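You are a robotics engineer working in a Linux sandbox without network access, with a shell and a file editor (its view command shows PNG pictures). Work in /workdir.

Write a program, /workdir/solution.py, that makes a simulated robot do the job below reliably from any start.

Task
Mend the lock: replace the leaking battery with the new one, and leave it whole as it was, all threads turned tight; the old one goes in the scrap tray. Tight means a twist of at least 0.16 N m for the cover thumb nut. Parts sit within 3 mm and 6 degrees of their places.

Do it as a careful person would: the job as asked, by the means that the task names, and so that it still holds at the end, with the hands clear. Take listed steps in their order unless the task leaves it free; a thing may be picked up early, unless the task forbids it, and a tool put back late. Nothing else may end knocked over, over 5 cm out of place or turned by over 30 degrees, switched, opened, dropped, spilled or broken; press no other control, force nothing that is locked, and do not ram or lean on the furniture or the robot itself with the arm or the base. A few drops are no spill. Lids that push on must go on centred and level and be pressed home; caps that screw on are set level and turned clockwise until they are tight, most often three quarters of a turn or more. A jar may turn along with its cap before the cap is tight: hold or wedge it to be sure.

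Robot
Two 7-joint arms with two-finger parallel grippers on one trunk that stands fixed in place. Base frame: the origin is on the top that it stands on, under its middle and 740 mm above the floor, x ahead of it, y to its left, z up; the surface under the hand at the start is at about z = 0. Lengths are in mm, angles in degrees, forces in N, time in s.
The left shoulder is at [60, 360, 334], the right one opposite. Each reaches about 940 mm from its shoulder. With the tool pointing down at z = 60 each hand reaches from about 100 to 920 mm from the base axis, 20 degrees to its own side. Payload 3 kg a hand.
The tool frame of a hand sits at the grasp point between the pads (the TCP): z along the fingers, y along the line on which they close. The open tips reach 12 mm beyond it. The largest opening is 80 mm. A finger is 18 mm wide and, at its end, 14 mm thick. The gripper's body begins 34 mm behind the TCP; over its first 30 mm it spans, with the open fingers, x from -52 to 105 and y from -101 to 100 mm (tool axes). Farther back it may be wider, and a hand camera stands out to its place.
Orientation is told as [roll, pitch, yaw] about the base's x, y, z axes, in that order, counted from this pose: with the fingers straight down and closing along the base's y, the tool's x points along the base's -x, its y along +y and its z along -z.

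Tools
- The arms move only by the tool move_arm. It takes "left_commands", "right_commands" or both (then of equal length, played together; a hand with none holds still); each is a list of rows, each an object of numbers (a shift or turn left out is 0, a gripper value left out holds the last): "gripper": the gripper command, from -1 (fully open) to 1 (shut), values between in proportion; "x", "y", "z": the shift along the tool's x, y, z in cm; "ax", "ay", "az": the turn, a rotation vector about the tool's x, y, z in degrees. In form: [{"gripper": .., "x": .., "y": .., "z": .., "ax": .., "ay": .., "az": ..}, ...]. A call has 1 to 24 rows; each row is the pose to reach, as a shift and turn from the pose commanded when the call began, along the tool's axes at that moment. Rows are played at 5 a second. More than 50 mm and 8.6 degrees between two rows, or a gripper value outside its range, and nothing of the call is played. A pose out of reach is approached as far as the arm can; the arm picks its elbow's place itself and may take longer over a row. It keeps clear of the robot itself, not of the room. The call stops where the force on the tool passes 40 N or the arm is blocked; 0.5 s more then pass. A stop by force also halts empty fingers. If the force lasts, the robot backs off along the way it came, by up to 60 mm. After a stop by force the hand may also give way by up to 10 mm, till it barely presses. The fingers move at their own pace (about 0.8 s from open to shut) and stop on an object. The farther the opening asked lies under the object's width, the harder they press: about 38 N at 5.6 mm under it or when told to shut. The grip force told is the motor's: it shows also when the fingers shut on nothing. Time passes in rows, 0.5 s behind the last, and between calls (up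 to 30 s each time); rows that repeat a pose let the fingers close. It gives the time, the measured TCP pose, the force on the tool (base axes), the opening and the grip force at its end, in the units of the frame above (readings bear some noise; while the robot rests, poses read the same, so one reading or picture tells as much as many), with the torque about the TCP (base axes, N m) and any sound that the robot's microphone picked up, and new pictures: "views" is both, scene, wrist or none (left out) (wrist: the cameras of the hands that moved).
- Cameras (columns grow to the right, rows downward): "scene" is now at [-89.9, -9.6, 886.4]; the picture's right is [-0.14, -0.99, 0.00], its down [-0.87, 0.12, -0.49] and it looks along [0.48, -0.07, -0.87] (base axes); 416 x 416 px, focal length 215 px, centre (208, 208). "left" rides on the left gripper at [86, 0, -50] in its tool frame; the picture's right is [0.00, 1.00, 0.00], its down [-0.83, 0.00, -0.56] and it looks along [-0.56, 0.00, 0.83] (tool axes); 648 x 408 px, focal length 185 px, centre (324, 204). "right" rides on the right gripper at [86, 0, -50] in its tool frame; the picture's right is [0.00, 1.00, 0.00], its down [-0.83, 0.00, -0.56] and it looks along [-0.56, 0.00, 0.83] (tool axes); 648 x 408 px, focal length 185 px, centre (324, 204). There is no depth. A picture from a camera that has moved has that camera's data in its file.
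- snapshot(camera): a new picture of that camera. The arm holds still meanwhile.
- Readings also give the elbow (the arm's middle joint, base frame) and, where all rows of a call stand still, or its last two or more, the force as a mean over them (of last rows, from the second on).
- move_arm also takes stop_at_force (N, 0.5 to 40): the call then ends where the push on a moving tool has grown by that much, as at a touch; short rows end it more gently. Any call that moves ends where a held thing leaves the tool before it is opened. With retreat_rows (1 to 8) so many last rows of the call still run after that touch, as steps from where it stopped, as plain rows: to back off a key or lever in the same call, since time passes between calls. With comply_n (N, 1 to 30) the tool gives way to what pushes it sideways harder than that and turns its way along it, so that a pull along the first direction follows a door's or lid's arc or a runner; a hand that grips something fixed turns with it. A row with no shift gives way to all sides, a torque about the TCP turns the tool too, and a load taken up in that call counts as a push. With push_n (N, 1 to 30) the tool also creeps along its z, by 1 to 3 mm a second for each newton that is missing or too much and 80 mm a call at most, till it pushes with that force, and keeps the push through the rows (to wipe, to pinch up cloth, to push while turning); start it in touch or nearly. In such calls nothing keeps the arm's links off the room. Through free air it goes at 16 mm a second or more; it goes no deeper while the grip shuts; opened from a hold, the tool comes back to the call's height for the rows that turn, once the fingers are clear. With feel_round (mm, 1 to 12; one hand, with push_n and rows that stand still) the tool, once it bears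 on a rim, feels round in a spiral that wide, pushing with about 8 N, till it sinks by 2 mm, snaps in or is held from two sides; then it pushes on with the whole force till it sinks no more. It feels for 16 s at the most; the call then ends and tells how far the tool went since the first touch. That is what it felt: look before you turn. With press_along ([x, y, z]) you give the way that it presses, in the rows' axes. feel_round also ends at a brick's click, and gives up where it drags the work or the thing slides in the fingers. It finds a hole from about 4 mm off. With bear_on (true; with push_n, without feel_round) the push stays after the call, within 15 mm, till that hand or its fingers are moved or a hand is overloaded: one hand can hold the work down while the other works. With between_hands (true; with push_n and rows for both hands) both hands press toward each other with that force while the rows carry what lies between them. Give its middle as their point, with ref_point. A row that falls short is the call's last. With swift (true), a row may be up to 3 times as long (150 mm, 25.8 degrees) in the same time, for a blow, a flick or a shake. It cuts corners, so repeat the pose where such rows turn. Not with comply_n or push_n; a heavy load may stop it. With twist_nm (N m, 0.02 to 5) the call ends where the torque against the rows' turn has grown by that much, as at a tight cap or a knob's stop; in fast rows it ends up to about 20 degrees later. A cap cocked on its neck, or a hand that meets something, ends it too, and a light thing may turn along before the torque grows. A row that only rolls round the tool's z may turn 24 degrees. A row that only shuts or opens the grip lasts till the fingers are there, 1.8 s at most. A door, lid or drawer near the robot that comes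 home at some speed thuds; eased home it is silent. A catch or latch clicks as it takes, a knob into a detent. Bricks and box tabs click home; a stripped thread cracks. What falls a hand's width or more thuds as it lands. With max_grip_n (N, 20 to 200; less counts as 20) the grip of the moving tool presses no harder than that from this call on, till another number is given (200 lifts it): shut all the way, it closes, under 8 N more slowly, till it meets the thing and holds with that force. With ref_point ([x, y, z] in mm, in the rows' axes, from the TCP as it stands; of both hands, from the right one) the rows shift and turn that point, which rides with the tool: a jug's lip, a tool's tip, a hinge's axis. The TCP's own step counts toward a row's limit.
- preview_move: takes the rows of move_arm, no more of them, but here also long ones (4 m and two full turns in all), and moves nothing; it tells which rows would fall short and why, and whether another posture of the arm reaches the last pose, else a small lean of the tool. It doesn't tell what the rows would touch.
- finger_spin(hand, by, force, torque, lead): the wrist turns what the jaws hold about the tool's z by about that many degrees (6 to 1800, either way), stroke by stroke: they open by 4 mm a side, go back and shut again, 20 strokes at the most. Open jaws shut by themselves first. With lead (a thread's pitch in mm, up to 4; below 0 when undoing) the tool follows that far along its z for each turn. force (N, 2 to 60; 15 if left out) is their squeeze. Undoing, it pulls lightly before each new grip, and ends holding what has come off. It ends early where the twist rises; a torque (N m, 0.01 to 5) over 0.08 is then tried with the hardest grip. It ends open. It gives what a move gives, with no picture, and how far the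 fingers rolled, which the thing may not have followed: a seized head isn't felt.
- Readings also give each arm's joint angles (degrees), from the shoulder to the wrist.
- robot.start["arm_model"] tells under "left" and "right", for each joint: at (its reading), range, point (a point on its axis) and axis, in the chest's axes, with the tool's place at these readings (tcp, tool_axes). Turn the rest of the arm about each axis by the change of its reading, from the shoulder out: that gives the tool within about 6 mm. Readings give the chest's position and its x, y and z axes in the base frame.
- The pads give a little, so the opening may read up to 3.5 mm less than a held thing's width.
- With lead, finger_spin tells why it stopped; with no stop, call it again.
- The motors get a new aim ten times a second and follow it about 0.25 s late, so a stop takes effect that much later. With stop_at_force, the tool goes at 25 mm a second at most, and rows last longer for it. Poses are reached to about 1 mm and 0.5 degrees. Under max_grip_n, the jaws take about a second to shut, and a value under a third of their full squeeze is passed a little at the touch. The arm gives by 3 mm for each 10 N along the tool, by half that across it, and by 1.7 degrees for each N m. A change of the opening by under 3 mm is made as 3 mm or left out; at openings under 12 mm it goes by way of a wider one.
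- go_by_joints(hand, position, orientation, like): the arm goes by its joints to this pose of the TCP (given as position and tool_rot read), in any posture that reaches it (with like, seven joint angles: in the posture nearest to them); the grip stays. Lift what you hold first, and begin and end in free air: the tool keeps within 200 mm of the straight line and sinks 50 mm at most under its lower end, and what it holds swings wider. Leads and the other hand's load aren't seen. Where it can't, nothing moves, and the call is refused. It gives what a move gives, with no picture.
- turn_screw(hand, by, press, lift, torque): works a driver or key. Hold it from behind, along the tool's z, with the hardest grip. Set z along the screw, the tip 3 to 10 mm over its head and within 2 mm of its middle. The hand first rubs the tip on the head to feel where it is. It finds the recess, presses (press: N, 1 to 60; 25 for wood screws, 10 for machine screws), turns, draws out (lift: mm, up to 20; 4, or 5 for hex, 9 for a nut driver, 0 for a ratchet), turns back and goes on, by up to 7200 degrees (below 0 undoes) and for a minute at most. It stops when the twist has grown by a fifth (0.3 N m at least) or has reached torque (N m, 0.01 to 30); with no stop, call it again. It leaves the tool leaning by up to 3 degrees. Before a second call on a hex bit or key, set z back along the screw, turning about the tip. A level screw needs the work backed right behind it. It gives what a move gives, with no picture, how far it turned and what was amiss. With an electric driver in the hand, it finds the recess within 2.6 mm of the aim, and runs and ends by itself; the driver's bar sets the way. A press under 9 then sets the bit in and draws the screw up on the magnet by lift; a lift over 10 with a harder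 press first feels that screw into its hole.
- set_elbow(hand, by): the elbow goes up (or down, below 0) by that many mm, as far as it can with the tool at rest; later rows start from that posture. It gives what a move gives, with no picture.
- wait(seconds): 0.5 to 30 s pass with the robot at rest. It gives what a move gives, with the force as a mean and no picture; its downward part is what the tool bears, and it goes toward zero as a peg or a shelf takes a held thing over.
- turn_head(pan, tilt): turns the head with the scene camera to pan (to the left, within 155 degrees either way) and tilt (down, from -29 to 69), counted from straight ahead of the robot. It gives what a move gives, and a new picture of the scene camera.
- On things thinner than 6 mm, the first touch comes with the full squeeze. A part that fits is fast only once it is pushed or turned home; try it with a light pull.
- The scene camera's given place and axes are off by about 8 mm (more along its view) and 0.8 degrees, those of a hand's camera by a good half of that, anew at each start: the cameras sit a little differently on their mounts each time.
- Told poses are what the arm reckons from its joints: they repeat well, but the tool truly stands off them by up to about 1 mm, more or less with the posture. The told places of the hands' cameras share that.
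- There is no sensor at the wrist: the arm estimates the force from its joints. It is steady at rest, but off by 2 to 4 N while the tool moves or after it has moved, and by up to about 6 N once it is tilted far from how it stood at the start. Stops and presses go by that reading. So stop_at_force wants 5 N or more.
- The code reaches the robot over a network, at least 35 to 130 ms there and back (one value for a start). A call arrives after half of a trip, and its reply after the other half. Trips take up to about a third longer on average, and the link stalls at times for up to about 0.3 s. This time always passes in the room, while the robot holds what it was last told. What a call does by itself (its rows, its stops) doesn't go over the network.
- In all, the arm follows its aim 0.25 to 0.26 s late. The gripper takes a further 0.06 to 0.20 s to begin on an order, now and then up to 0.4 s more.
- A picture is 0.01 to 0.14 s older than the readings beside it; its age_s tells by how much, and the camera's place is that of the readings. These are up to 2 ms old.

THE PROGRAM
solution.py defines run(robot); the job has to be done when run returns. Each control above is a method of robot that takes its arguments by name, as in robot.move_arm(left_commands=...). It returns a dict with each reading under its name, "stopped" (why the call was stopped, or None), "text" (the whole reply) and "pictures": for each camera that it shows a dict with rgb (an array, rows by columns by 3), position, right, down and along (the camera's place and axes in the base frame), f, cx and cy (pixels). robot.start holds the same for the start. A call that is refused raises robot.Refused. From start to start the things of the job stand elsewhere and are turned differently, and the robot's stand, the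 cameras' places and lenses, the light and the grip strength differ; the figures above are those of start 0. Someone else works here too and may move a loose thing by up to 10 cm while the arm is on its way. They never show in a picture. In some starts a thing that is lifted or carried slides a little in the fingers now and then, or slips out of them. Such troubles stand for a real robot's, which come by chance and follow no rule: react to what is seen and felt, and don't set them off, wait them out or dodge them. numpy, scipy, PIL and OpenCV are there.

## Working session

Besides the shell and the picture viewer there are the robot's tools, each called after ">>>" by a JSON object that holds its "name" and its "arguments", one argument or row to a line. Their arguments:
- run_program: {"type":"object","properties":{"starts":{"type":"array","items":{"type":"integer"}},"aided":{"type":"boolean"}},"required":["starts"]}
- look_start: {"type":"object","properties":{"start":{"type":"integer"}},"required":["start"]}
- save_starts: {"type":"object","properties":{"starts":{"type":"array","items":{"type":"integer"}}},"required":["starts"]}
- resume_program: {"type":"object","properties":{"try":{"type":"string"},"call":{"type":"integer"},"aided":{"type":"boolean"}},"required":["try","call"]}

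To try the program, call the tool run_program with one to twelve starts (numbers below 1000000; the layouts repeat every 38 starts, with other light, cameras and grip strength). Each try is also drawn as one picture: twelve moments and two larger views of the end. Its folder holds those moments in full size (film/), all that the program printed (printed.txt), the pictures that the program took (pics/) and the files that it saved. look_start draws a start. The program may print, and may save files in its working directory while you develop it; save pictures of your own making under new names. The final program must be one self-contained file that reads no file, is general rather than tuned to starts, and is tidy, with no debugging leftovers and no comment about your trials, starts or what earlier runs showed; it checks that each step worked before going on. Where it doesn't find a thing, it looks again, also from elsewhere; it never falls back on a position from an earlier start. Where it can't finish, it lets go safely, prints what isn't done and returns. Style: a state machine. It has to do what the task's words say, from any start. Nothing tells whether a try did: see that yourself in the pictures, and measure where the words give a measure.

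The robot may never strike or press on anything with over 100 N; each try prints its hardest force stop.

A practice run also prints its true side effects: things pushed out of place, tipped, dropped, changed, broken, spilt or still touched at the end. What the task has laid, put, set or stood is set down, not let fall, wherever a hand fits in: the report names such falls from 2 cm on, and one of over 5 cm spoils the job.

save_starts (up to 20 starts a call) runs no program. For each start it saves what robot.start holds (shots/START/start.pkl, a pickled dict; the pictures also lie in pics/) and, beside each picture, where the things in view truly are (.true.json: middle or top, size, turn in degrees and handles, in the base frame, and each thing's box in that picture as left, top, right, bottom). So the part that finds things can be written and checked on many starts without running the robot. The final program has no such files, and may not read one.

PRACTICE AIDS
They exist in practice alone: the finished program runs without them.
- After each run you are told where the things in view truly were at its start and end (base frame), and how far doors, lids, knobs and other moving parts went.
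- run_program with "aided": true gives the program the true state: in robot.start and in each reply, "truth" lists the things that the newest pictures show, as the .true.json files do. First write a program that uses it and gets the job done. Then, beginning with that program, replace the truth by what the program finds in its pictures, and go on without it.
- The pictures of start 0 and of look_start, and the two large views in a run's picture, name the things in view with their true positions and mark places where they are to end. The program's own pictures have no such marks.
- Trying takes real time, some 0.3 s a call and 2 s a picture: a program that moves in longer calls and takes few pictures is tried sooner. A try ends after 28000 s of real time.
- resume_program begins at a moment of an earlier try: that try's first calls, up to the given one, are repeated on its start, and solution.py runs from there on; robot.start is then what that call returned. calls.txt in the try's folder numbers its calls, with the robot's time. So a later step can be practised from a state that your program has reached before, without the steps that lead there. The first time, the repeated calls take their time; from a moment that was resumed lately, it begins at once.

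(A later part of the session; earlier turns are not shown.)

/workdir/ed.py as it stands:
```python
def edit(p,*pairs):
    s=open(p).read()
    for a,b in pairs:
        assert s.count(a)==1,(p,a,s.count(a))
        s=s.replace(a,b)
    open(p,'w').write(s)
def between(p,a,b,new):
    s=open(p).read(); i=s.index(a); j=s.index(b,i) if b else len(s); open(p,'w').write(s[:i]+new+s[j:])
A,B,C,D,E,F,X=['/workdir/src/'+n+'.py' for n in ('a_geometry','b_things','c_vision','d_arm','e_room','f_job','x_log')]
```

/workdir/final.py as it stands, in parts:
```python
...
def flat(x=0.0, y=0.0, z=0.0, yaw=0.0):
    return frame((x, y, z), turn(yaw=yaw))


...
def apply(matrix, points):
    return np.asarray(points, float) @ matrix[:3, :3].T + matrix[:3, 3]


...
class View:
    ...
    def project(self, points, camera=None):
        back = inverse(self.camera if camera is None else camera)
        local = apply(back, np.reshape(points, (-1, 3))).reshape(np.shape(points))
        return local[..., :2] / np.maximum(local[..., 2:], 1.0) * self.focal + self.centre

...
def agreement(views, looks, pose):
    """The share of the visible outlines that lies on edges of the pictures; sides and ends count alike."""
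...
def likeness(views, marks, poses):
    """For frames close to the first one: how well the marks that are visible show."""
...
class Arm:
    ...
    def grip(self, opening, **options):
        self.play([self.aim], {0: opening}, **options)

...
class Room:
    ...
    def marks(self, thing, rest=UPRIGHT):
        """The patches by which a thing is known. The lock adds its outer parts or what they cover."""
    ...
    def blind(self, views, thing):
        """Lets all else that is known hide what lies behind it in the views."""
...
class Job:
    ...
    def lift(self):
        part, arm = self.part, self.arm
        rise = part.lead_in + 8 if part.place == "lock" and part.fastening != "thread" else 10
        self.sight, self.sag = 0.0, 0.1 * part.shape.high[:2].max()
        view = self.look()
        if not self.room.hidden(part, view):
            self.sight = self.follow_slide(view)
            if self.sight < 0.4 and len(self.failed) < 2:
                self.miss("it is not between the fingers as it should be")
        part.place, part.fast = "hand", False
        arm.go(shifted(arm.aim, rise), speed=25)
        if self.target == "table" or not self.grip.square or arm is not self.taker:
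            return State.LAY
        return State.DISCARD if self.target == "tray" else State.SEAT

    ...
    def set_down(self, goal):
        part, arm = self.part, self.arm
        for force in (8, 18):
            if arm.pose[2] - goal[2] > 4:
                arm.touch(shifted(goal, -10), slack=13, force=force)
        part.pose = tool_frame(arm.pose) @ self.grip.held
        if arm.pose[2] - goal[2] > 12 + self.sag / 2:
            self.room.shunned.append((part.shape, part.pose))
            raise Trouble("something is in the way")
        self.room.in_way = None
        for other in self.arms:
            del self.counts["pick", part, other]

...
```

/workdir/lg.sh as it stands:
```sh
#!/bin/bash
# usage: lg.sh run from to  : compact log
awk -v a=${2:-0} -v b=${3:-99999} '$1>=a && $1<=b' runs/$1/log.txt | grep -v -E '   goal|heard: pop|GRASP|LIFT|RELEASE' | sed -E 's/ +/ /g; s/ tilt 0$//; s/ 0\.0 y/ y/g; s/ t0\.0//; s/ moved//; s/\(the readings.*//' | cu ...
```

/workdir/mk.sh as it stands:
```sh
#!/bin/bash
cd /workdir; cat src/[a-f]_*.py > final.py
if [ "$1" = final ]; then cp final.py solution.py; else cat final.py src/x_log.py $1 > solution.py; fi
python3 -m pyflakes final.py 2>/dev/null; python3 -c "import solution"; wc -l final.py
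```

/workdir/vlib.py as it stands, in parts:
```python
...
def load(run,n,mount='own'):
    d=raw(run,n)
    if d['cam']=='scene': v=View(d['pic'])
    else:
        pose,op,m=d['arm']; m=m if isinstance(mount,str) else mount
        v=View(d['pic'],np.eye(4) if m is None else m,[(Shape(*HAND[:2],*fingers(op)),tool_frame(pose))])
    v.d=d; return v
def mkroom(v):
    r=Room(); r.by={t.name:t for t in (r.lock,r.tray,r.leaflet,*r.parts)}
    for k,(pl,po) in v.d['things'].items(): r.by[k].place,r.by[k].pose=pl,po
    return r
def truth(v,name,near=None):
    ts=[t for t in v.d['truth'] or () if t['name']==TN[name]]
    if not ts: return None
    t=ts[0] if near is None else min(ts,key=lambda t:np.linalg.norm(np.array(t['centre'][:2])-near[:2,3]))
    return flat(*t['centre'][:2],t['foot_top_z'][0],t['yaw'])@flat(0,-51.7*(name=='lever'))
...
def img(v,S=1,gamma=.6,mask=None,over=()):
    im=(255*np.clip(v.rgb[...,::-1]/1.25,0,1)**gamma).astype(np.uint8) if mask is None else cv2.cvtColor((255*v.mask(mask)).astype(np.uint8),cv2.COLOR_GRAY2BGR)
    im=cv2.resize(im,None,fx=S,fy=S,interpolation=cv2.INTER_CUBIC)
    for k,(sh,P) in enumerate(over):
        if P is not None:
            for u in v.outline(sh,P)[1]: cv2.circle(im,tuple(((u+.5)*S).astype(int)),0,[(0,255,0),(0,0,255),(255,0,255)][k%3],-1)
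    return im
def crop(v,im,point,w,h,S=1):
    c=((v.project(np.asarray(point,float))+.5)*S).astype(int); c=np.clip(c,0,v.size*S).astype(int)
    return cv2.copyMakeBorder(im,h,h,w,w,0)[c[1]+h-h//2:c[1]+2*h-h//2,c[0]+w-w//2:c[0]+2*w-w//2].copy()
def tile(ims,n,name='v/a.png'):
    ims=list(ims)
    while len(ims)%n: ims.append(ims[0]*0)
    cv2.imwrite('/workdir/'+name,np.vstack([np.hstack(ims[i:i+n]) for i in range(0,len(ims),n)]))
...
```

```bash
cd /workdir; W=170 ./lg.sh 029_start9 0 2100 | head -60
```

```text
 0.0 #0 FIND thumb turn l
 885.3 #11 recog p3 3 thumb turn (464.6 403.6 6.1 y-48.1 t89.3) 1.0 10.0s
 885.3 #11 settle thumb turn loose t90 ERR -11.5 -0.5 6.3 y0.1 tilt 90
 885.3 #11 REACH thumb turn l
 885.3 #12 grip c73 [454, 399, 16, 0, 0, 22] rest t90
 897.7 #15 refit p4 thumb turn 0.98 (-0.0 -0.8 0.3 y-0.0 t1.4) ERR -11.2 0.3 6.3 y-1.3 tilt 90
 902.9 #19 held p5 0.55 d -0.0 0.3 a0.0 op 31.6 ERR 9.1 4.5 6.2 y26.5 tilt 90
 904.3 #20 LAY thumb turn l
 909.7 #24 held p6 0.63 d -0.0 -0.1 a-0.0 op 31.6 ERR 9.6 4.1 6.2 y-19.3 tilt 90
 914.2 #26 touch z16.7
 916.8 #29 refit p7 lever 0.74 (-0.9 -1.1 y-0.0) ERR -1.5 -0.3 y0.0
 916.8 #29 refit p7 thumb turn 1.00 (0.0 -0.7 -0.3 y-0.0 t1.8) ERR 10.8 0.1 6.3 y-0.5 tilt 90
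 916.8 #29 REACH thumb turn l
 916.8 #30 grip c1 [509, 446, 16, 0, -32, -62] rest t5
 919.5 #32 refit p8 thumb turn 0.88 (0.0 0.3 0.1 y-0.0 t0.5) ERR 10.7 0.5 6.3 y-1.0 tilt 90
 924.9 #36 held p9 0.27 d -0.0 -0.5 a-0.0 op 31.6 ERR 9.9 2.8 6.3 y8.6 tilt 90
 924.9 #36 TROUBLE it is not between the fingers as it should be
 924.9 #36 RECOVER thumb turn l
 929.0 #39 FIND lock l
 946.7 #55 recog p12 3 lock (340.7 -98.7 y-66.9) 0.92 6.9s
 946.7 #55 settle lock table t0 ERR -0.3 -0.1 y0.1
 946.7 #55 FIND thumb turn l
 967.7 #69 recog p15 3 thumb turn (516.2 434.6 6.3 y36.6 t90.7) 1.0 4.0s
 967.7 #69 settle thumb turn loose t90 ERR 10.8 -0.4 6.3 y-0.7 tilt 90
 967.7 #69 REACH thumb turn l
 967.7 #70 grip c21 [510, 446, 16, 0, -32, -63] rest t5
 975.2 #73 refit p16 lever 0.57 (-0.6 -0.8 y0.8) ERR -1.2 -0.0 y0.9
 975.2 #73 refit p16 thumb turn 0.85 (0.0 0.5 1.0 y-0.0) ERR 9.7 0.1 6.3 y-0.7 tilt 90
 981.1 #77 held p17 0.47 d -0.0 -0.4 a0.0 op 31.6 ERR 1.8 10.4 6.4 y39.0 tilt 90
 982.5 #78 LAY thumb turn l
 992.0 #83 held p18 0.71 d -0.0 0.5 a0.0 op 31.6 ERR 0.7 -0.2 2.0 y0.1 tilt 5
 996.6 #86 touch z30.6
 997.8 #87 touch z30.3
 997.8 #87 TROUBLE something is in the way
 997.8 #87 RECOVER thumb turn l
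 998.9 #88 LAY thumb turn l
1007.8 #93 refit p19 lever 0.67 (1.1 -1.2 y0.2) ERR 0.5 -0.5 y0.2
1007.8 #93 held p19 0.44 d 0.0 0.1 a0.0 op 30.8 ERR 0.9 -0.4 16.8 y0.0 tilt 7
1014.4 #98 touch z31.4
1015.5 #99 touch z30.7
1015.5 #99 TROUBLE something is in the way
```

```bash
cd /workdir && grep -v preview runs/029_start9/full.txt | tail -18 | cut -c1-330; grep goal runs/029_start9/log.txt; cat > q1.py <<'E'
from vlib import *
ims=[img(load('029_start9',n),1) for n in (9,18,19)]
f=sorted(glob.glob('runs/029_start9/film/*'))[-2]; print(glob.glob('runs/029_start9/film/*')); ims.append(cv2.resize(cv2.imread('runs/029_start9/film.png')[600:,:640],(648,408)))
tile(ims,2)
E
python3 q1.py
```

```text
78 982.5 move_arm {} 2 [[509.8, 447.5, 26.4], [0.0, -31.9, -62.8], [-2.0, 0.7, -2.3], 31.6, 33.8, [-23.3, 25.5, 7.8, 137.9, 71.4, 29.6, -146.4], [0.13, -0.3, 0.15]] 
81 988.2 move_arm {} 16 [[414.5, 97.7, 66.0], [0.0, 12.3, -41.8], [-2.8, -0.4, -0.9], 31.6, 34.1, [58.1, 19.0, -19.8, 139.5, 9.8, 35.3, -11.8], [0.3, -0.39, -0.2]] 
82 992.0 move_arm {} 16 [[149.0, -153.1, 59.3], [0.3, 53.1, -22.6], [0.3, -0.9, -0.6], 31.6, 34.0, [69.5, 42.6, -1.6, 101.5, 35.8, 81.5, 24.5], [0.34, -0.05, -0.09]] 
83 992.0 snapshot {'camera': 'left'} 0 [None, None, None, None, None, None, None] taken
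84 993.1 move_arm {} 1 [[148.9, -153.1, 59.2], [0.3, 53.0, -22.6], [0.2, -1.1, -0.6], 31.6, 34.0, [69.5, 42.6, -1.6, 101.5, 35.8, 81.4, 24.5], [0.34, -0.05, -0.1]] 
85 995.6 move_arm {'stop_at_force': 8} 15 [[149.0, -153.2, 30.7], [0.3, 53.0, -22.7], [-1.7, -0.9, 0.7], 30.8, 31.2, [69.1, 46.2, -1.0, 100.1, 35.9, 79.5, 23.5], [0.29, -0.27, -0.11]] stopped in row 10 (left hand): the force on the tool changed by as much as was asked; the commanded pose now lies on the row's line, as far along 
86 996.6 move_arm {'stop_at_force': 8} 7 [[149.0, -153.2, 30.6], [0.3, 53.0, -22.7], [-1.6, -1.3, 1.2], 30.8, 31.5, [69.0, 46.2, -0.9, 100.0, 35.8, 79.5, 23.5], [0.3, -0.29, -0.14]] stopped in row 2 (left hand): the force on the tool changed by as much as was asked; the commanded pose now lies on the row's line, as far along as 
87 997.8 move_arm {'stop_at_force': 18} 7 [[149.0, -153.5, 30.3], [0.3, 53.0, -22.6], [-2.3, -1.4, -1.0], 30.8, 31.4, [68.8, 46.3, -0.7, 99.9, 35.7, 79.4, 23.6], [0.27, -0.24, -0.24]] stopped in row 3 (left hand): the force on the tool changed by as much as was asked; the commanded pose now lies on the row's line, as far along a
88 998.9 wait {'seconds': 0.5} 0 [[149.1, -153.6, 30.5], [0.3, 53.0, -22.6], [-2.3, -1.5, -1.1], 30.8, 31.3, [68.8, 46.3, -0.7, 99.9, 35.6, 79.5, 23.6], [0.26, -0.27, -0.24]] 
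91 1004.2 move_arm {} 15 [[327.6, 94.4, 75.5], [0.1, 53.1, 14.0], [1.0, 0.3, 0.1], 30.8, 31.0, [46.9, 25.3, -16.9, 132.2, 41.6, 75.0, 12.2], [0.23, -0.05, 0.14]] 
92 1007.8 move_arm {} 15 [[427.6, 459.6, 61.2], [0.0, 52.7, 77.0], [-1.9, 1.7, -0.7], 30.8, 31.0, [11.2, 34.6, -41.1, 130.8, 54.9, 82.9, 4.8], [-0.12, -0.28, 0.36]] 
93 1007.8 snapshot {'camera': 'left'} 0 [None, None, None, None, None, None, None] taken
94 1009.0 move_arm {} 1 [[427.6, 459.4, 61.7], [0.0, 52.7, 76.9], [-1.3, 1.8, -0.2], 30.8, 32.0, [11.2, 34.5, -41.1, 130.9, 54.8, 82.9, 4.8], [-0.06, -0.25, 0.32]] 
95 1010.0 wait {'seconds': 0.5} 0 [[427.6, 459.4, 61.7], [0.0, 52.7, 76.9], [-1.5, 1.9, -0.2], 30.8, 31.4, [11.2, 34.5, -41.1, 130.9, 54.8, 82.9, 4.8], [-0.06, -0.26, 0.34]] 
96 1010.8 move_arm {} 1 [[427.1, 458.2, 60.5], [0.0, 53.2, 77.5], [0.2, 2.6, -0.4], 30.8, 31.1, [10.9, 34.7, -40.9, 130.9, 55.3, 83.2, 4.8], [-0.09, -0.09, 0.33]] 
97 1013.3 move_arm {'stop_at_force': 8} 15 [[427.2, 458.7, 31.4], [0.1, 53.2, 77.5], [-1.8, 3.4, 2.1], 30.8, 31.3, [8.8, 39.2, -38.1, 129.0, 57.7, 82.1, 2.6], [0.02, -0.44, 0.37]] stopped in row 10 (left hand): the force on the tool changed by as much as was asked; the commanded pose now lies on the row's line, as far along as t
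98 1014.4 move_arm {'stop_at_force': 8} 7 [[427.3, 458.8, 31.4], [0.0, 53.2, 77.5], [-2.2, 4.4, 1.6], 30.8, 31.1, [8.7, 39.2, -38.0, 129.0, 57.6, 82.1, 2.6], [-0.08, -0.48, 0.41]] stopped in row 2 (left hand): the force on the tool changed by as much as was asked; the commanded pose now lies on the row's line, as far along as th
99 1015.5 move_arm {'stop_at_force': 18} 7 [[427.2, 459.0, 30.7], [0.0, 53.2, 77.5], [-2.1, 4.0, -0.7], 30.8, 31.1, [8.5, 39.2, -37.8, 129.0, 57.6, 82.0, 2.6], [-0.2, -0.3, 0.3]] stopped in row 3 (left hand): the force on the tool changed by as much as was asked; the commanded pose now lies on the row's line, as far along as the
 910.8 #25    goal [509.2, 444.8, 16.7, 0.0, 0.0, -59.3]
 993.1 #84    goal [148.4, -153.5, 14.4, 0.0, 53.0, -22.7]
1010.8 #96    goal [427.0, 458.9, 14.4, 0.0, 53.0, 77.2]
['runs/029_start9/film/08_625s.png', 'runs/029_start9/film/03_128s.png', 'runs/029_start9/film/05_254s.png', 'runs/029_start9/film/10_911s.png', 'runs/029_start9/film/00_0s.png', 'runs/029_start9/film/11_1016s.png', 'runs/029_start9/film/09_778s.png', 'runs/029_start9/film/01_39s.png', 'runs/029_start9/film/02_77s.png', 'runs/029_start9/film/04_181s.png', 'runs/029_start9/film/07_452s.png', 'runs/029_start9/film/06_323s.png']
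```

View /workdir/v/a.png

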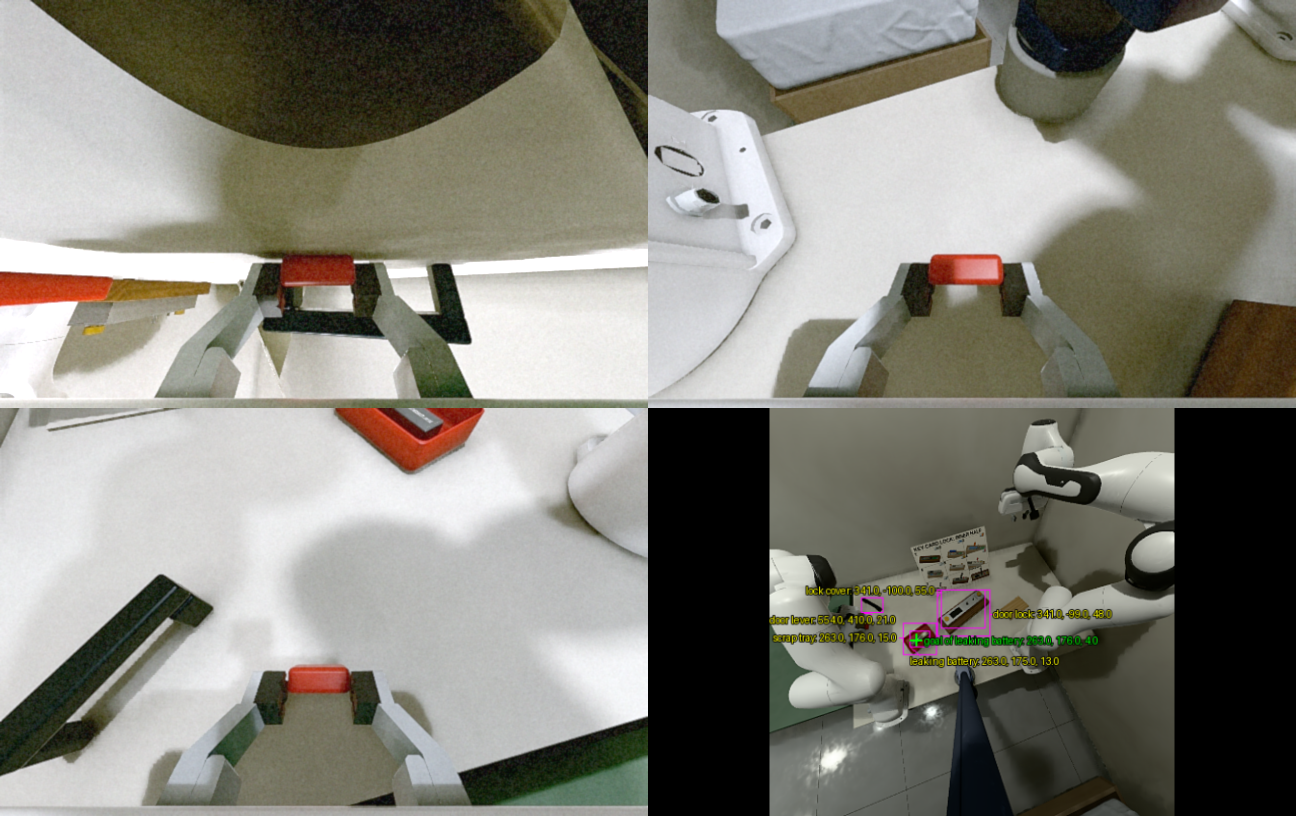

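```bash
cd /workdir && cat > e1.py <<'E'
from ed import *
edit(F,('if self.sight < 0.4 and len(self.failed) < 2:','if self.sight < 0.4 and len(self.failed) < 2 and not self.grip.tumbles:'),
('> 12 + self.sag / 2:','> max(18, 12 + self.sag / 2):'))
E
python3 e1.py; ./mk.sh; mkdir -p old/src_030; cp src/*.py old/src_030
```

```text
1625 final.py
```

>>> {"name": "run_program", "arguments": {
  "starts": [5,8,10,11,18,21,23,25,27,28,33,35],
  "aided": true
}}

```text
start 5: the program ran to its end; ended at 980 s after 569 calls; force stops 0; side effects: none; picture: runs/030_start5/film.png
truly, at the start (base frame, mm): door lock middle [248.0, -140.0, 48.0], turned -98.0 degrees; new battery middle [293.0, -424.0, 17.0], turned 111.0 degrees; lock cover middle [248.0, -140.0, 55.0], turned -98.0 degrees; cover thumb nut middle [264.0, -25.0, 80.0], turned -98.0 degrees; cover thumb nut middle [231.0, -255.0, 80.0], turned -98.0 degrees; thumb turn middle [238.0, -209.0, 85.0], turned -98.0 degrees; door lever middle [295.0, -173.0, 95.0], turned -98.0 degrees; lock scrap top [319.0, 145.0, 4.0], turned -59.0 degrees; leaflet middle [575.0, -74.0, 133.0], turned -103.0 degrees; parts board middle [284.0, -475.0, 4.0], turned -88.0 degrees; scrap tray middle [319.0, 145.0, 15.0], turned -59.0 degrees
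truly, at the end (base frame, mm): door lock middle [249.0, -140.0, 48.0], turned -98.0 degrees; lock cover middle [249.0, -141.0, 55.0], turned -98.0 degrees; cover thumb nut middle [265.0, -25.0, 80.0], turned 90.0 degrees; cover thumb nut middle [232.0, -254.0, 80.0], turned 156.0 degrees; thumb turn middle [239.0, -209.0, 85.0], turned -98.0 degrees; door lever middle [296.0, -173.0, 95.0], turned -98.0 degrees; leaking battery middle [318.0, 146.0, 13.0], turned -59.0 degrees; lock scrap top [319.0, 145.0, 4.0], turned -59.0 degrees
REACH (new battery): the new battery is not where it should be
The lock is whole with its new battery, and the old one lies in the scrap tray.
t 980.2 calls 569 pics 84

start 8: the program ran to its end; ended at 1197 s after 717 calls; force stops 0; side effects: none; picture: runs/030_start8/film.png
truly, at the start (base frame, mm): door lock middle [206.0, -90.0, 48.0], turned -118.0 degrees; new battery middle [316.0, -383.0, 17.0], turned 167.0 degrees; lock cover middle [206.0, -90.0, 55.0], turned -118.0 degrees; door lever middle [239.0, -137.0, 95.0], turned -118.0 degrees; lock scrap top [306.0, 178.0, 4.0], turned -68.0 degrees; leaflet middle [615.0, 15.0, 133.0], turned -91.0 degrees; scrap tray middle [306.0, 178.0, 15.0], turned -68.0 degrees; parts board middle [303.0, -352.0, 4.0], turned -89.0 degrees
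truly, at the end (base frame, mm): door lock middle [202.0, -90.0, 48.0], turned -117.0 degrees; lock cover middle [202.0, -89.0, 55.0], turned -117.0 degrees; cover thumb nut middle [255.0, 14.0, 80.0], turned 93.0 degrees; cover thumb nut middle [149.0, -193.0, 80.0], turned -41.0 degrees; thumb turn middle [170.0, -152.0, 85.0], turned -118.0 degrees; door lever middle [237.0, -137.0, 95.0], turned -117.0 degrees; leaking battery middle [304.0, 176.0, 13.0], turned 112.0 degrees; lock scrap top [306.0, 178.0, 4.0], turned -68.0 degrees
LAY (new battery): it slipped out of the fingers
LIFT (lever): it is not between the fingers as it should be
LIFT (lever): it is not between the fingers as it should be
LIFT (clamp): it is not between the fingers as it should be
The lock is whole with its new battery, and the old one lies in the scrap tray.
t 1197.0 calls 717 pics 105

start 10: the program ran to its end; ended at 990 s after 592 calls; force stops 0; side effects: none; picture: runs/030_start10/film.png
truly, at the start (base frame, mm): door lock middle [257.0, -106.0, 48.0], turned -126.0 degrees; new battery middle [234.0, -412.0, 17.0], turned 6.0 degrees; lock cover middle [257.0, -106.0, 55.0], turned -126.0 degrees; door lever middle [283.0, -158.0, 95.0], turned -126.0 degrees; lock scrap top [320.0, 186.0, 4.0], turned -58.0 degrees; leaflet middle [536.0, -6.0, 133.0], turned -93.0 degrees; scrap tray middle [320.0, 186.0, 15.0], turned -58.0 degrees; parts board middle [263.0, -416.0, 4.0], turned -112.0 degrees
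truly, at the end (base frame, mm): door lock middle [257.0, -105.0, 48.0], turned -126.0 degrees; lock cover middle [257.0, -105.0, 55.0], turned -126.0 degrees; cover thumb nut middle [325.0, -11.0, 80.0], turned 121.0 degrees; cover thumb nut middle [188.0, -198.0, 80.0], turned 177.0 degrees; thumb turn middle [215.0, -161.0, 85.0], turned -126.0 degrees; door lever middle [283.0, -156.0, 95.0], turned -126.0 degrees; leaking battery middle [320.0, 186.0, 13.0], turned 122.0 degrees; lock scrap top [320.0, 186.0, 4.0], turned -58.0 degrees
LAY (lever): it slipped out of the fingers
LIFT (cover): it slipped out of the fingers
The lock is whole with its new battery, and the old one lies in the scrap tray.
t 990.4 calls 592 pics 85

start 11: the program ran to its end; ended at 941 s after 593 calls; force stops 0; side effects: none; picture: runs/030_start11/film.png
truly, at the start (base frame, mm): door lock middle [241.0, -53.0, 48.0], turned -132.0 degrees; new battery middle [275.0, -409.0, 17.0], turned 173.0 degrees; lock cover middle [241.0, -53.0, 55.0], turned -132.0 degrees; cover thumb nut middle [164.0, -140.0, 80.0], turned -132.0 degrees; thumb turn middle [194.0, -105.0, 85.0], turned -132.0 degrees; door lever middle [262.0, -107.0, 95.0], turned -132.0 degrees; lock scrap top [260.0, 208.0, 4.0], turned -85.0 degrees; leaflet middle [604.0, -178.0, 133.0], turned -96.0 degrees; scrap tray middle [260.0, 208.0, 15.0], turned -85.0 degrees; parts board middle [255.0, -348.0, 4.0], turned -60.0 degrees
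truly, at the end (base frame, mm): door lock middle [241.0, -53.0, 48.0], turned -132.0 degrees; lock cover middle [241.0, -53.0, 55.0], turned -131.0 degrees; cover thumb nut middle [318.0, 34.0, 80.0], turned 67.0 degrees; cover thumb nut middle [164.0, -139.0, 80.0], turned 108.0 degrees; thumb turn middle [195.0, -105.0, 85.0], turned -131.0 degrees; door lever middle [263.0, -106.0, 95.0], turned -131.0 degrees; leaking battery middle [262.0, 207.0, 13.0], turned 95.0 degrees; lock scrap top [260.0, 208.0, 4.0], turned -85.0 degrees; leaflet middle [604.0, -178.0, 133.0], turned -96.0 degrees
REACH (new battery): the left arm can't reach it
SEAT (lever): it slipped out of the fingers
The lock is whole with its new battery, and the old one lies in the scrap tray.
t 941.1 calls 593 pics 84

start 18: the program ran to its end; ended at 721 s after 453 calls; force stops 0; side effects: none; picture: runs/030_start18/film.png
truly, at the start (base frame, mm): door lock middle [378.0, -133.0, 48.0], turned -82.0 degrees; new battery middle [242.0, -459.0, 17.0], turned 151.0 degrees; lock cover middle [378.0, -133.0, 55.0], turned -82.0 degrees; cover thumb nut middle [394.0, -248.0, 80.0], turned -82.0 degrees; thumb turn middle [388.0, -202.0, 85.0], turned -82.0 degrees; door lever middle [433.0, -151.0, 95.0], turned -82.0 degrees; lock scrap top [273.0, 151.0, 4.0], turned -58.0 degrees; leaflet middle [627.0, -103.0, 133.0], turned -90.0 degrees; scrap tray middle [273.0, 151.0, 15.0], turned -58.0 degrees
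truly, at the end (base frame, mm): door lock middle [378.0, -132.0, 48.0], turned -82.0 degrees; new battery middle [215.0, -211.0, 9.0], turned -169.0 degrees; lock cover middle [378.0, -132.0, 55.0], turned -82.0 degrees; cover thumb nut middle [185.0, 43.0, 21.0], turned -171.0 degrees; cover thumb nut middle [184.0, 44.0, 7.0], turned -117.0 degrees; thumb turn middle [560.0, 270.0, 11.0], turned -1.0 degrees; door lever middle [566.0, 413.0, 21.0], turned -42.0 degrees; lock scrap top [273.0, 151.0, 4.0], turned -58.0 degrees
RELEASE (near nut): the near nut is not where it should be
REACH (far nut): the right arm can't reach it
REACH (far nut): the left arm can't reach it
REACH (far nut): the right arm can't reach it
REACH (far nut): the left arm can't reach it
REACH (far nut): the right arm can't reach it
REACH (far nut): the left arm can't reach it
REACH (far nut): the right arm can't reach it
REACH (far nut): the left arm can't reach it
REACH (far nut): the right arm can't reach it
The job is not done. The old battery is not in the scrap tray, the new one is not in the lock. Not fitted or not fast: lever, thumb turn, far nut, near nut.
t 721.1 calls 453 pics 67

start 21: the program ran to its end; ended at 714 s after 463 calls; force stops 0; side effects: none; picture: runs/030_start21/film.png
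truly, at the start (base frame, mm): door lock middle [266.0, -117.0, 48.0], turned -112.0 degrees; new battery middle [312.0, -358.0, 17.0], turned -180.0 degrees; lock cover middle [266.0, -117.0, 55.0], turned -112.0 degrees; door lever middle [304.0, -161.0, 95.0], turned -112.0 degrees; lock scrap top [229.0, 170.0, 4.0], turned -62.0 degrees; parts board middle [283.0, -413.0, 4.0], turned -104.0 degrees; leaflet middle [518.0, -76.0, 133.0], turned -92.0 degrees
truly, at the end (base frame, mm): door lock middle [266.0, -117.0, 48.0], turned -112.0 degrees; new battery middle [562.0, 360.0, 9.0], turned -140.0 degrees; battery clamp middle [111.0, -91.0, 5.0], turned 148.0 degrees; lock cover middle [395.0, 330.0, 18.0], turned -32.0 degrees; cover thumb nut middle [396.0, 450.0, 7.0], turned -153.0 degrees; door lever middle [504.0, 406.0, 21.0], turned 148.0 degrees; leaking battery middle [229.0, 168.0, 13.0], turned -62.0 degrees; lock scrap top [229.0, 170.0, 4.0], turned -62.0 degrees
The job is not done. The old battery is in the scrap tray, the new one is not in the lock. Not fitted or not fast: lever, thumb turn, far nut, near nut, cover, clamp.
t 713.6 calls 463 pics 89

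start 23: the program ran to its end; ended at 888 s after 524 calls; force stops 0; side effects: none; picture: runs/030_start23/film.png
truly, at the start (base frame, mm): door lock middle [255.0, -131.0, 48.0], turned -97.0 degrees; new battery middle [325.0, -346.0, 15.0], turned -145.0 degrees; lock cover middle [255.0, -131.0, 55.0], turned -97.0 degrees; door lever middle [303.0, -163.0, 95.0], turned -97.0 degrees; lock scrap top [273.0, 134.0, 4.0], turned -109.0 degrees; leaflet middle [563.0, -46.0, 133.0], turned -77.0 degrees; parts board middle [288.0, -395.0, 4.0], turned -63.0 degrees
truly, at the end (base frame, mm): door lock middle [254.0, -130.0, 48.0], turned -97.0 degrees; lock cover middle [254.0, -131.0, 55.0], turned -96.0 degrees; cover thumb nut middle [267.0, -15.0, 80.0], turned 144.0 degrees; cover thumb nut middle [241.0, -245.0, 80.0], turned -171.0 degrees; thumb turn middle [246.0, -200.0, 85.0], turned -97.0 degrees; door lever middle [303.0, -161.0, 95.0], turned -96.0 degrees; leaking battery middle [272.0, 135.0, 13.0], turned 71.0 degrees; lock scrap top [273.0, 134.0, 4.0], turned -109.0 degrees
The lock is whole with its new battery, and the old one lies in the scrap tray.
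t 887.6 calls 524 pics 73

start 25: the program ran to its end; ended at 895 s after 543 calls; force stops 1, the hardest at 40 N; side effects: none; picture: runs/030_start25/film.png
truly, at the start (base frame, mm): door lock middle [198.0, -105.0, 48.0], turned -114.0 degrees; new battery middle [298.0, -386.0, 17.0], turned 90.0 degrees; lock cover middle [198.0, -105.0, 55.0], turned -114.0 degrees; door lever middle [235.0, -150.0, 95.0], turned -114.0 degrees; lock scrap top [348.0, 188.0, 4.0], turned -73.0 degrees; leaflet middle [580.0, -85.0, 133.0], turned -83.0 degrees; scrap tray middle [348.0, 188.0, 15.0], turned -73.0 degrees; parts board middle [313.0, -414.0, 4.0], turned -83.0 degrees
truly, at the end (base frame, mm): door lock middle [197.0, -104.0, 48.0], turned -114.0 degrees; lock cover middle [197.0, -104.0, 55.0], turned -114.0 degrees; cover thumb nut middle [244.0, 2.0, 80.0], turned 171.0 degrees; cover thumb nut middle [151.0, -210.0, 80.0], turned 153.0 degrees; thumb turn middle [169.0, -168.0, 85.0], turned -114.0 degrees; door lever middle [234.0, -149.0, 95.0], turned -114.0 degrees; leaking battery middle [347.0, 187.0, 13.0], turned -74.0 degrees; lock scrap top [348.0, 188.0, 4.0], turned -73.0 degrees
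The lock is whole with its new battery, and the old one lies in the scrap tray.
t 895.0 calls 543 pics 73

start 27: the program ran to its end; ended at 974 s after 571 calls; force stops 7, the hardest at 40 N; side effects: none; picture: runs/030_start27/film.png
truly, at the start (base frame, mm): door lock middle [270.0, -102.0, 48.0], turned -57.0 degrees; new battery middle [302.0, -347.0, 17.0], turned 44.0 degrees; lock cover middle [270.0, -102.0, 55.0], turned -57.0 degrees; cover thumb nut middle [206.0, -5.0, 80.0], turned -57.0 degrees; thumb turn middle [309.0, -160.0, 85.0], turned -57.0 degrees; door lever middle [328.0, -95.0, 95.0], turned -57.0 degrees; lock scrap top [345.0, 207.0, 4.0], turned -69.0 degrees; leaflet middle [591.0, -150.0, 133.0], turned -102.0 degrees; parts board middle [325.0, -371.0, 4.0], turned -59.0 degrees; scrap tray middle [345.0, 207.0, 15.0], turned -69.0 degrees
truly, at the end (base frame, mm): door lock middle [268.0, -97.0, 48.0], turned -57.0 degrees; lock cover middle [268.0, -97.0, 55.0], turned -57.0 degrees; cover thumb nut middle [205.0, 0.0, 80.0], turned -155.0 degrees; cover thumb nut middle [331.0, -194.0, 80.0], turned -84.0 degrees; thumb turn middle [306.0, -156.0, 85.0], turned -57.0 degrees; door lever middle [326.0, -91.0, 95.0], turned -57.0 degrees; leaking battery middle [344.0, 208.0, 13.0], turned -69.0 degrees; lock scrap top [345.0, 207.0, 4.0], turned -69.0 degrees; leaflet middle [591.0, -150.0, 133.0], turned -102.0 degrees
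FASTEN (near nut): the turning stopped: stopped in row 4 (left hand): the force on the tool passed its limit at 40 N (the readings are from after the stop); the commanded pose is now the measured one
The lock is whole with its new battery, and the old one lies in the scrap tray.
t 974.2 calls 571 pics 79

start 28: the program ran to its end; ended at 864 s after 508 calls; force stops 1, the hardest at 40 N; side effects: none; picture: runs/030_start28/film.png
truly, at the start (base frame, mm): door lock middle [242.0, -94.0, 48.0], turned -94.0 degrees; new battery middle [261.0, -431.0, 16.0], turned 164.0 degrees; lock cover middle [242.0, -94.0, 55.0], turned -94.0 degrees; door lever middle [292.0, -123.0, 95.0], turned -94.0 degrees; lock scrap top [237.0, 177.0, 4.0], turned -109.0 degrees; leaflet middle [550.0, -123.0, 133.0], turned -88.0 degrees; scrap tray middle [237.0, 177.0, 15.0], turned -109.0 degrees; parts board middle [231.0, -370.0, 4.0], turned -114.0 degrees
truly, at the end (base frame, mm): door lock middle [242.0, -94.0, 48.0], turned -93.0 degrees; lock cover middle [242.0, -95.0, 55.0], turned -93.0 degrees; cover thumb nut middle [248.0, 22.0, 80.0], turned 164.0 degrees; cover thumb nut middle [236.0, -210.0, 80.0], turned 163.0 degrees; thumb turn middle [238.0, -164.0, 85.0], turned -93.0 degrees; door lever middle [292.0, -123.0, 95.0], turned -94.0 degrees; leaking battery middle [236.0, 179.0, 13.0], turned 71.0 degrees; lock scrap top [237.0, 177.0, 4.0], turned -109.0 degrees
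The lock is whole with its new battery, and the old one lies in the scrap tray.
t 864.3 calls 508 pics 73

start 33: the program ran to its end; ended at 936 s after 594 calls; force stops 0; side effects: none; picture: runs/030_start33/film.png
truly, at the start (base frame, mm): door lock middle [282.0, -101.0, 48.0], turned -129.0 degrees; new battery middle [304.0, -443.0, 14.0], turned -174.0 degrees; lock cover middle [282.0, -101.0, 55.0], turned -129.0 degrees; cover thumb nut middle [355.0, -11.0, 80.0], turned -129.0 degrees; door lever middle [306.0, -154.0, 95.0], turned -129.0 degrees; lock scrap top [267.0, 154.0, 4.0], turned -105.0 degrees; leaflet middle [608.0, -177.0, 133.0], turned -95.0 degrees; parts board middle [330.0, -361.0, 4.0], turned -95.0 degrees
truly, at the end (base frame, mm): door lock middle [282.0, -100.0, 48.0], turned -129.0 degrees; new battery middle [439.0, 120.0, 9.0], turned -174.0 degrees; lock cover middle [282.0, -100.0, 55.0], turned -129.0 degrees; cover thumb nut middle [169.0, -14.0, 7.0], turned -116.0 degrees; cover thumb nut middle [171.0, 46.0, 7.0], turned -170.0 degrees; thumb turn middle [381.0, 450.0, 11.0], turned 11.0 degrees; door lever middle [539.0, 245.0, 21.0], turned -49.0 degrees; lock scrap top [267.0, 154.0, 4.0], turned -105.0 degrees; leaflet middle [608.0, -177.0, 133.0], turned -95.0 degrees
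RELEASE (near nut): the near nut is not where it should be
LIFT (far nut): it is not between the fingers as it should be
The job is not done. The old battery is not in the scrap tray, the new one is not in the lock. Not fitted or not fast: lever, thumb turn, far nut, near nut.
t 936.1 calls 594 pics 119

start 35: the program ran to its end; ended at 859 s after 498 calls; force stops 1, the hardest at 40 N; side effects: none; picture: runs/030_start35/film.png
truly, at the start (base frame, mm): door lock middle [273.0, -104.0, 48.0], turned -92.0 degrees; new battery middle [339.0, -428.0, 17.0], turned 79.0 degrees; lock cover middle [273.0, -104.0, 55.0], turned -92.0 degrees; thumb turn middle [270.0, -174.0, 85.0], turned -92.0 degrees; door lever middle [324.0, -132.0, 95.0], turned -92.0 degrees; lock scrap top [328.0, 164.0, 4.0], turned -106.0 degrees; leaflet middle [555.0, -145.0, 133.0], turned -81.0 degrees; parts board middle [319.0, -398.0, 4.0], turned -111.0 degrees; scrap tray middle [328.0, 164.0, 15.0], turned -106.0 degrees
truly, at the end (base frame, mm): door lock middle [274.0, -104.0, 48.0], turned -92.0 degrees; lock cover middle [274.0, -104.0, 55.0], turned -92.0 degrees; cover thumb nut middle [278.0, 12.0, 80.0], turned -173.0 degrees; cover thumb nut middle [269.0, -220.0, 80.0], turned -172.0 degrees; thumb turn middle [271.0, -174.0, 85.0], turned -92.0 degrees; door lever middle [324.0, -132.0, 95.0], turned -92.0 degrees; leaking battery middle [330.0, 164.0, 13.0], turned -106.0 degrees; lock scrap top [328.0, 164.0, 4.0], turned -106.0 degrees; leaflet middle [555.0, -145.0, 133.0], turned -81.0 degrees
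The lock is whole with its new battery, and the old one lies in the scrap tray.
t 858.5 calls 498 pics 73
```

```bash
cd /workdir; for r in 18 33; do echo == $r; grep -n "not where" runs/030_start$r/log.txt | head -1; done; W=150 ./lg.sh 030_start18 200 560 | head -60
```

```text
== 18
86: 372.2 #206    TROUBLE the near nut is not where it should be
== 33
84: 376.6 #208    TROUBLE the near nut is not where it should be
 262.2 #154 held p27 0.74 d -0.0 -0.7 a0.0 op 24.1 ERR -0.5 -0.1 -0.2 y-4.8
 263.5 #155 LAY far nut l
 270.0 #159 held p28 0.84 d 0.0 -0.6 a0.0 op 24.1 ERR -0.5 -0.2 0.3 y-4.7 tilt 1
 274.4 #161 touch z14.5
 277.0 #164 refit p29 far nut 0.55 (1.7 0.2 y0.0) ERR -0.3 -0.2 y-4.7
 277.0 #164 REACH near nut l
 280.0 #168 refit p30 lock 0.77 (0.7 1.5 y-0.0) ERR 0.7 1.3 y0.2
 280.0 #168 refit p30 near nut 0.88 (-0.8 0.0 y-0.0) ERR 0.0 0.9 y0.2
 286.2 #172 UNSCREW near nut l
 286.2 #174 range 225
 351.2 #189 held p31 0.79 d 0.0 -1.1 a-0.0 op 24.1 ERR -1.1 -0.3 -0.4 y3.0 tilt 1
 352.5 #190 LAY near nut l
 358.9 #195 refit p32 far nut 0.00 (-0.5 -0.2 y0.0) ERR -0.8 -0.3 y-4.7
 358.9 #195 GLANCE p32 [('far nut', '(110.0 -61.7 y0.0)', 'ERR 59.5 -48.0 -46.0 y-5.0 tilt 1')]
 358.9 #195 LAY near nut l
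 363.7 #199 held p33 0.63 d -0.0 -1.0 a0.0 op 24.1 ERR -0.8 -1.5 0.2 y2.9 tilt 1
 368.4 #202 touch z27.8
 369.5 #203 touch z27.1
 372.2 #206 refit p34 near nut 0.37 (0.8 -0.5 y0.0) ERR -0.0 -0.6 -14.0 y4.0
 372.2 #206 TROUBLE the near nut is not where it should be
 372.2 #206 RECOVER near nut l
 377.8 #211 FIND lock l
 389.3 #223 recog p37 3 lock (378.7 -132.4 y-82.0) 0.85 4.4s
 389.3 #223 settle lock table t0 ERR 0.5 0.7 y0.0
 389.3 #223 FIND far nut l
 404.3 #235 recog p40 3 far nut (64.0 -38.0 89.1 y51.7 t63.3) 0.55 9.0s
 404.3 #235 settle far nut loose t63 ERR 127.5 -69.7 89.1 y-3.2
 404.3 #235 FIND near nut l
 423.2 #247 recog p43 3 near nut (186.0 43.4 14.6 y-122.5 t2.4) 0.95 3.7s
 423.2 #247 settle near nut loose t2 ERR -1.1 -0.3 0.6 y3.5
 437.9 #253 REACH far nut r
 437.9 #256 TROUBLE the right arm can't reach it
 437.9 #256 RECOVER far nut r
 448.2 #262 FIND lock l
 460.5 #274 recog p46 3 lock (378.7 -132.3 y-82.0) 0.85 4.4s
 460.5 #274 settle lock table t0 ERR 0.4 0.7 y0.0
 472.5 #277 REACH far nut l
 472.5 #278 TROUBLE the left arm can't reach it
 472.5 #278 RECOVER far nut l
 476.0 #281 FIND lock l
 490.6 #295 recog p49 3 lock (378.8 -132.1 y-82.0) 0.84 4.8s
 490.6 #295 settle lock table t0 ERR 0.2 0.7 y0.0
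 507.6 #301 REACH far nut r
 507.6 #304 TROUBLE the right arm can't reach it
 507.6 #304 RECOVER far nut r
 517.2 #310 FIND lock l
 529.6 #322 recog p52 3 lock (378.8 -132.3 y-82.0) 0.9 4.4s
 529.6 #322 settle lock table t0 ERR 0.4 0.7 y0.0
 541.6 #325 REACH far nut l
 541.6 #326 TROUBLE the left arm can't reach it
 541.6 #326 RECOVER far nut l
 545.1 #329 FIND lock l
 559.5 #343 recog p55 3 lock (378.8 -132.2 y-82.0) 0.83 4.1s
 559.5 #343 settle lock table t0 ERR 0.3 0.8 y-0.0
```

```bash
cd /workdir && W=150 ./lg.sh 030_start33 230 560 | head -60; echo; W=150 ./lg.sh 030_start21 430 760 | head -50
```

```text
 273.5 #161 held p27 0.94 d 0.0 -0.0 a0.0 op 23.8 ERR 0.1 0.6 -0.4 y-8.0
 274.7 #162 LAY far nut l
 279.8 #166 held p28 0.83 d 0.0 0.0 a-0.0 op 23.8 ERR 0.4 0.3 -1.2 y-7.3
 284.3 #168 touch z14.3
 287.1 #171 refit p29 far nut 0.91 (-1.2 -1.0 y-0.0) ERR -0.2 -1.0 y-7.9
 287.1 #171 REACH near nut l
 290.1 #175 refit p30 lock 0.87 (0.5 -1.2 y-0.1) ERR 0.1 -1.0 y-0.1
 290.1 #175 refit p30 near nut 1.00 (-0.3 0.1 y-0.0) ERR -0.3 -0.7 y-0.1
 295.3 #178 UNSCREW near nut l
 295.3 #180 range 225
 359.8 #195 held p31 1.00 d 0.0 0.8 a0.0 op 22.5 ERR -0.3 0.8 0.3 y21.8
 361.0 #196 LAY near nut l
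 366.2 #200 refit p32 far nut 0.01 (0.3 0.2 y-0.0) ERR -0.0 -0.6 y-7.9
 366.2 #200 GLANCE p32 [('far nut', '(100.0 -83.0 y40.0)', 'ERR 79.2 -39.2 -46.0 y21.0 tilt 1')]
 366.2 #200 LAY near nut l
 369.4 #203 held p33 0.97 d 0.0 0.5 a0.0 op 22.5 ERR 0.6 0.1 -0.3 y21.4 tilt 1
 373.9 #205 touch z14.6
 376.6 #208 refit p34 near nut 0.27 (-1.2 -0.2 y-0.0) ERR -0.1 -0.1 y21.4
 376.6 #208 TROUBLE the near nut is not where it should be
 376.6 #208 RECOVER near nut l
 380.3 #211 FIND lock l
 390.8 #223 recog p37 3 lock (281.8 -99.5 y-129.0) 0.9 4.5s
 390.8 #223 settle lock table t0 ERR -0.3 -0.4 y-0.0
 390.8 #223 FIND far nut l
 405.3 #235 recog p40 3 far nut (170.5 46.7 -0.0 y0.4 t1.7) 0.91 5.2s
 405.3 #235 FIND far nut l
 420.0 #247 recog p43 3 far nut (169.5 46.9 -0.4 y0.9 t0.7) 0.99 5.9s
 420.0 #247 settle far nut table t0 ERR 0.3 -1.0 y-13.1
 420.0 #247 FIND near nut l
 437.6 #261 recog p46 3 near nut (169.0 -13.8 -0.0 y-46.9 t0.7) 0.8 7.3s
 437.6 #261 settle near nut table t0 ERR -0.2 -0.1 y-20.9
 437.6 #261 REACH cover l
 449.4 #265 refit p47 far nut 0.25 (0.8 0.5 y0.0) ERR -0.6 -1.3 y-13.1
 449.4 #265 refit p47 near nut 0.13 (-0.5 0.5 y-0.0) ERR -0.8 -0.5 y-20.9
 449.4 #265 GLANCE p47 [('far nut', '(60.0 -18.1 y0.0)', 'ERR 51.5 -96.2 y-19.0 tilt 0'), ('near nut', '(60.0 -23.8 y0.0 t0.0)', 'ERR 56.6 -93.7 y-19.
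 449.4 #265 FIND far nut l
 461.2 #277 recog p50 3 far nut None False 8.3s
 461.2 #277 FIND far nut l
 479.4 #288 recog p53 3 far nut (171.5 41.4 6.8 y32.4 t36.2) 0.96 5.3s
 479.4 #288 FIND far nut l
 495.4 #300 recog p56 3 far nut (169.7 42.2 3.4 y26.5 t35.5) 0.86 5.5s
 495.4 #300 settle far nut loose t36 ERR 1.2 3.6 3.4 y12.5
 495.4 #300 FIND near nut l
 510.6 #311 recog p59 3 near nut None False 8.4s
 510.6 #311 FIND near nut l
 529.1 #322 recog p62 3 near nut (170.7 -11.5 3.0 y49.2 t17.3) 0.97 5.8s
 539.6 #325 FIND near nut l
 551.8 #337 recog p65 3 near nut (169.0 -13.5 0.1 y50.0 t1.8) 0.63 9.3s
 551.8 #337 settle near nut table t0 ERR -0.5 -0.2 y-14.0

 432.0 #232 refit p41 clamp 0.95 (-1.2 0.7 y-0.1) ERR 0.1 0.1 y-0.3
 445.9 #238 REACH old battery r
 449.9 #242 refit p42 thumb turn 0.73 (2.4 -1.2 y-3.7) ERR 3.3 -1.0 y-4.1
 449.9 #242 refit p42 clamp 0.91 (-0.1 2.3 y0.1) ERR 0.0 2.4 y-0.2
 449.9 #242 refit p42 lock 0.95 (2.3 -1.2 y0.1) ERR 3.1 -1.3 y-0.2
 449.9 #242 refit p42 old battery 0.49 (0.1 -0.0 y-2.6) ERR 3.6 -1.0 -0.0 y-2.8
 456.2 #246 held p43 0.41 d 0.7 -0.8 a0.7 op 29.4 ERR 2.5 -0.1 0.3 y-0.2
 458.6 #247 DISCARD old battery r
 465.6 #253 refit p44 scrap tray 0.96 (-1.4 1.8 y0.3) ERR 1.6 -2.0 y0.2
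 465.6 #253 held p44 0.68 d -1.7 1.0 a-0.2 op 29.4 ERR 2.3 -1.1 1.2 y0.3 tilt 1
 471.1 #255 touch z21.6
 474.3 #258 refit p45 thumb turn 0.72 (1.6 -0.4 y3.9) ERR 2.5 -0.2 y3.4
 474.3 #258 refit p45 scrap tray 0.97 (0.0 -0.4 y-0.0) ERR 1.6 -1.6 y0.2
 474.3 #258 refit p45 old battery 0.62 (1.4 -1.5 y0.7) ERR 1.2 -1.7 0.4 y1.1
 488.0 #265 REACH new battery l
 488.0 #266 IN WAY lever
 488.0 #266 REACH lever l
 492.2 #270 refit p46 lever 0.97 (-0.0 -0.3 y-0.3) ERR 0.2 0.5 y-0.1
 497.7 #274 held p47 0.96 d -0.0 0.3 a-0.5 op 22.7 ERR 0.5 1.1 0.1 y0.1
 499.5 #275 LAY lever l
 501.5 #278 held p48 0.94 d -0.0 0.6 a-0.2 op 22.7 ERR 0.5 0.7 0.1 y0.1
 506.7 #280 touch z26.0
 509.6 #283 refit p49 lever 0.96 (0.9 1.0 y0.3) ERR 0.5 1.4 y0.4
 509.6 #283 REACH new battery l
 509.6 #284 IN WAY lever
 509.6 #284 REACH lever l
 511.5 #287 refit p50 lever 0.94 (-0.1 -0.2 y-0.1) ERR 0.4 1.2 y0.3
 517.0 #291 held p51 0.90 d -0.0 0.1 a-0.6 op 22.7 ERR -0.1 1.5 y-0.4
 518.9 #292 LAY lever l
 520.8 #295 refit p52 far nut 0.98 (-0.4 -1.0 y0.0) ERR 1.4 -0.3 y-4.1
 520.8 #295 held p52 0.90 d 0.0 -0.1 a-0.3 op 22.7 ERR 0.2 1.4 -0.2 y-0.4
 526.2 #297 touch z26.0
 528.8 #300 refit p53 lever 0.95 (1.2 -0.0 y-0.0) ERR -0.5 0.8 y-0.4
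 528.8 #300 REACH new battery l
 528.8 #301 IN WAY lever
 528.8 #301 REACH lever l
 530.6 #304 refit p54 far nut 1.00 (-0.4 -0.9 y0.0) ERR 1.4 -0.2 y-4.1
 530.6 #304 refit p54 lever 0.92 (-0.1 0.1 y-0.0) ERR -0.6 0.8 y-0.5
 536.0 #308 held p55 0.94 d 0.0 0.7 a-0.2 op 22.7 ERR -0.1 0.6 0.2 y-0.4
 537.8 #309 LAY lever l
 539.8 #312 refit p56 far nut 0.98 (-0.3 -1.1 y0.0) ERR 1.6 -0.3 y-4.1
 539.8 #312 held p56 0.97 d -0.0 0.2 a0.1 op 22.7 ERR -0.6 0.3 0.2 y-0.4
 545.1 #314 touch z25.9
 547.8 #317 refit p57 lever 0.95 (1.1 1.2 y0.2) ERR 0.6 1.4 y-0.2
 547.8 #317 REACH new battery l
 547.8 #318 IN WAY lever
 547.8 #318 REACH lever l
 549.7 #321 refit p58 lever 0.98 (0.1 0.0 y-0.2) ERR 0.7 1.4 y-0.3
 555.1 #325 held p59 0.90 d -0.0 0.1 a-0.3 op 22.7 ERR 0.3 0.9 0.1 y-0.4
 556.9 #326 LAY lever l
```

```bash
cd /workdir && cat > q1.py <<'E'
from vlib import *
ims=[];ms=[]
for run,n,name in (('030_start18',29,'far nut'),('030_start18',32,'far nut'),('030_start33',32,'far nut'),('030_start33',34,'near nut'),('030_start33',47,'near nut'),('030_start33',48,'far nut')):
    v=load(run,n); r=mkroom(v); th=r.by[name]; T=truth(v,name,th.pose if n!=48 else flat(170,46)); r.blind([v],th)
    p=v.project(apply(T,[0,0,14])).astype(int); print(run,n,[round(float(a[p[1]+2,p[0]+3]),2) for a in (v.hue,v.saturation,v.value)],agreement([v],th.looks,T),likeness([v],r.marks(th),T[None]))
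    ims.append(crop(v,img(v,4,over=[(th.shape,T)]),T[:3,3],300,300,4)); ms.append(crop(v,img(v,4,mask='yellow'),T[:3,3],300,300,4))
tile(ims+ms,6)
E
python3 q1.py
```

```text
030_start18 29 [31.86, 0.83, 0.23] 1.0 [0.16490015]
030_start18 32 [353.87, 0.15, 0.03] 0.5306614386781839 [-0.0787944]
030_start33 32 [12.78, 0.82, 0.14] 0.6998542122237652 [0.08426296]
030_start33 34 [39.32, 0.85, 0.29] 1.0 [0.18436317]
030_start33 47 [40.93, 0.85, 0.27] 0.870999113537042 [0.04136773]
030_start33 48 [41.61, 0.82, 0.3] 0.970689105419545 [0.17329256]
```

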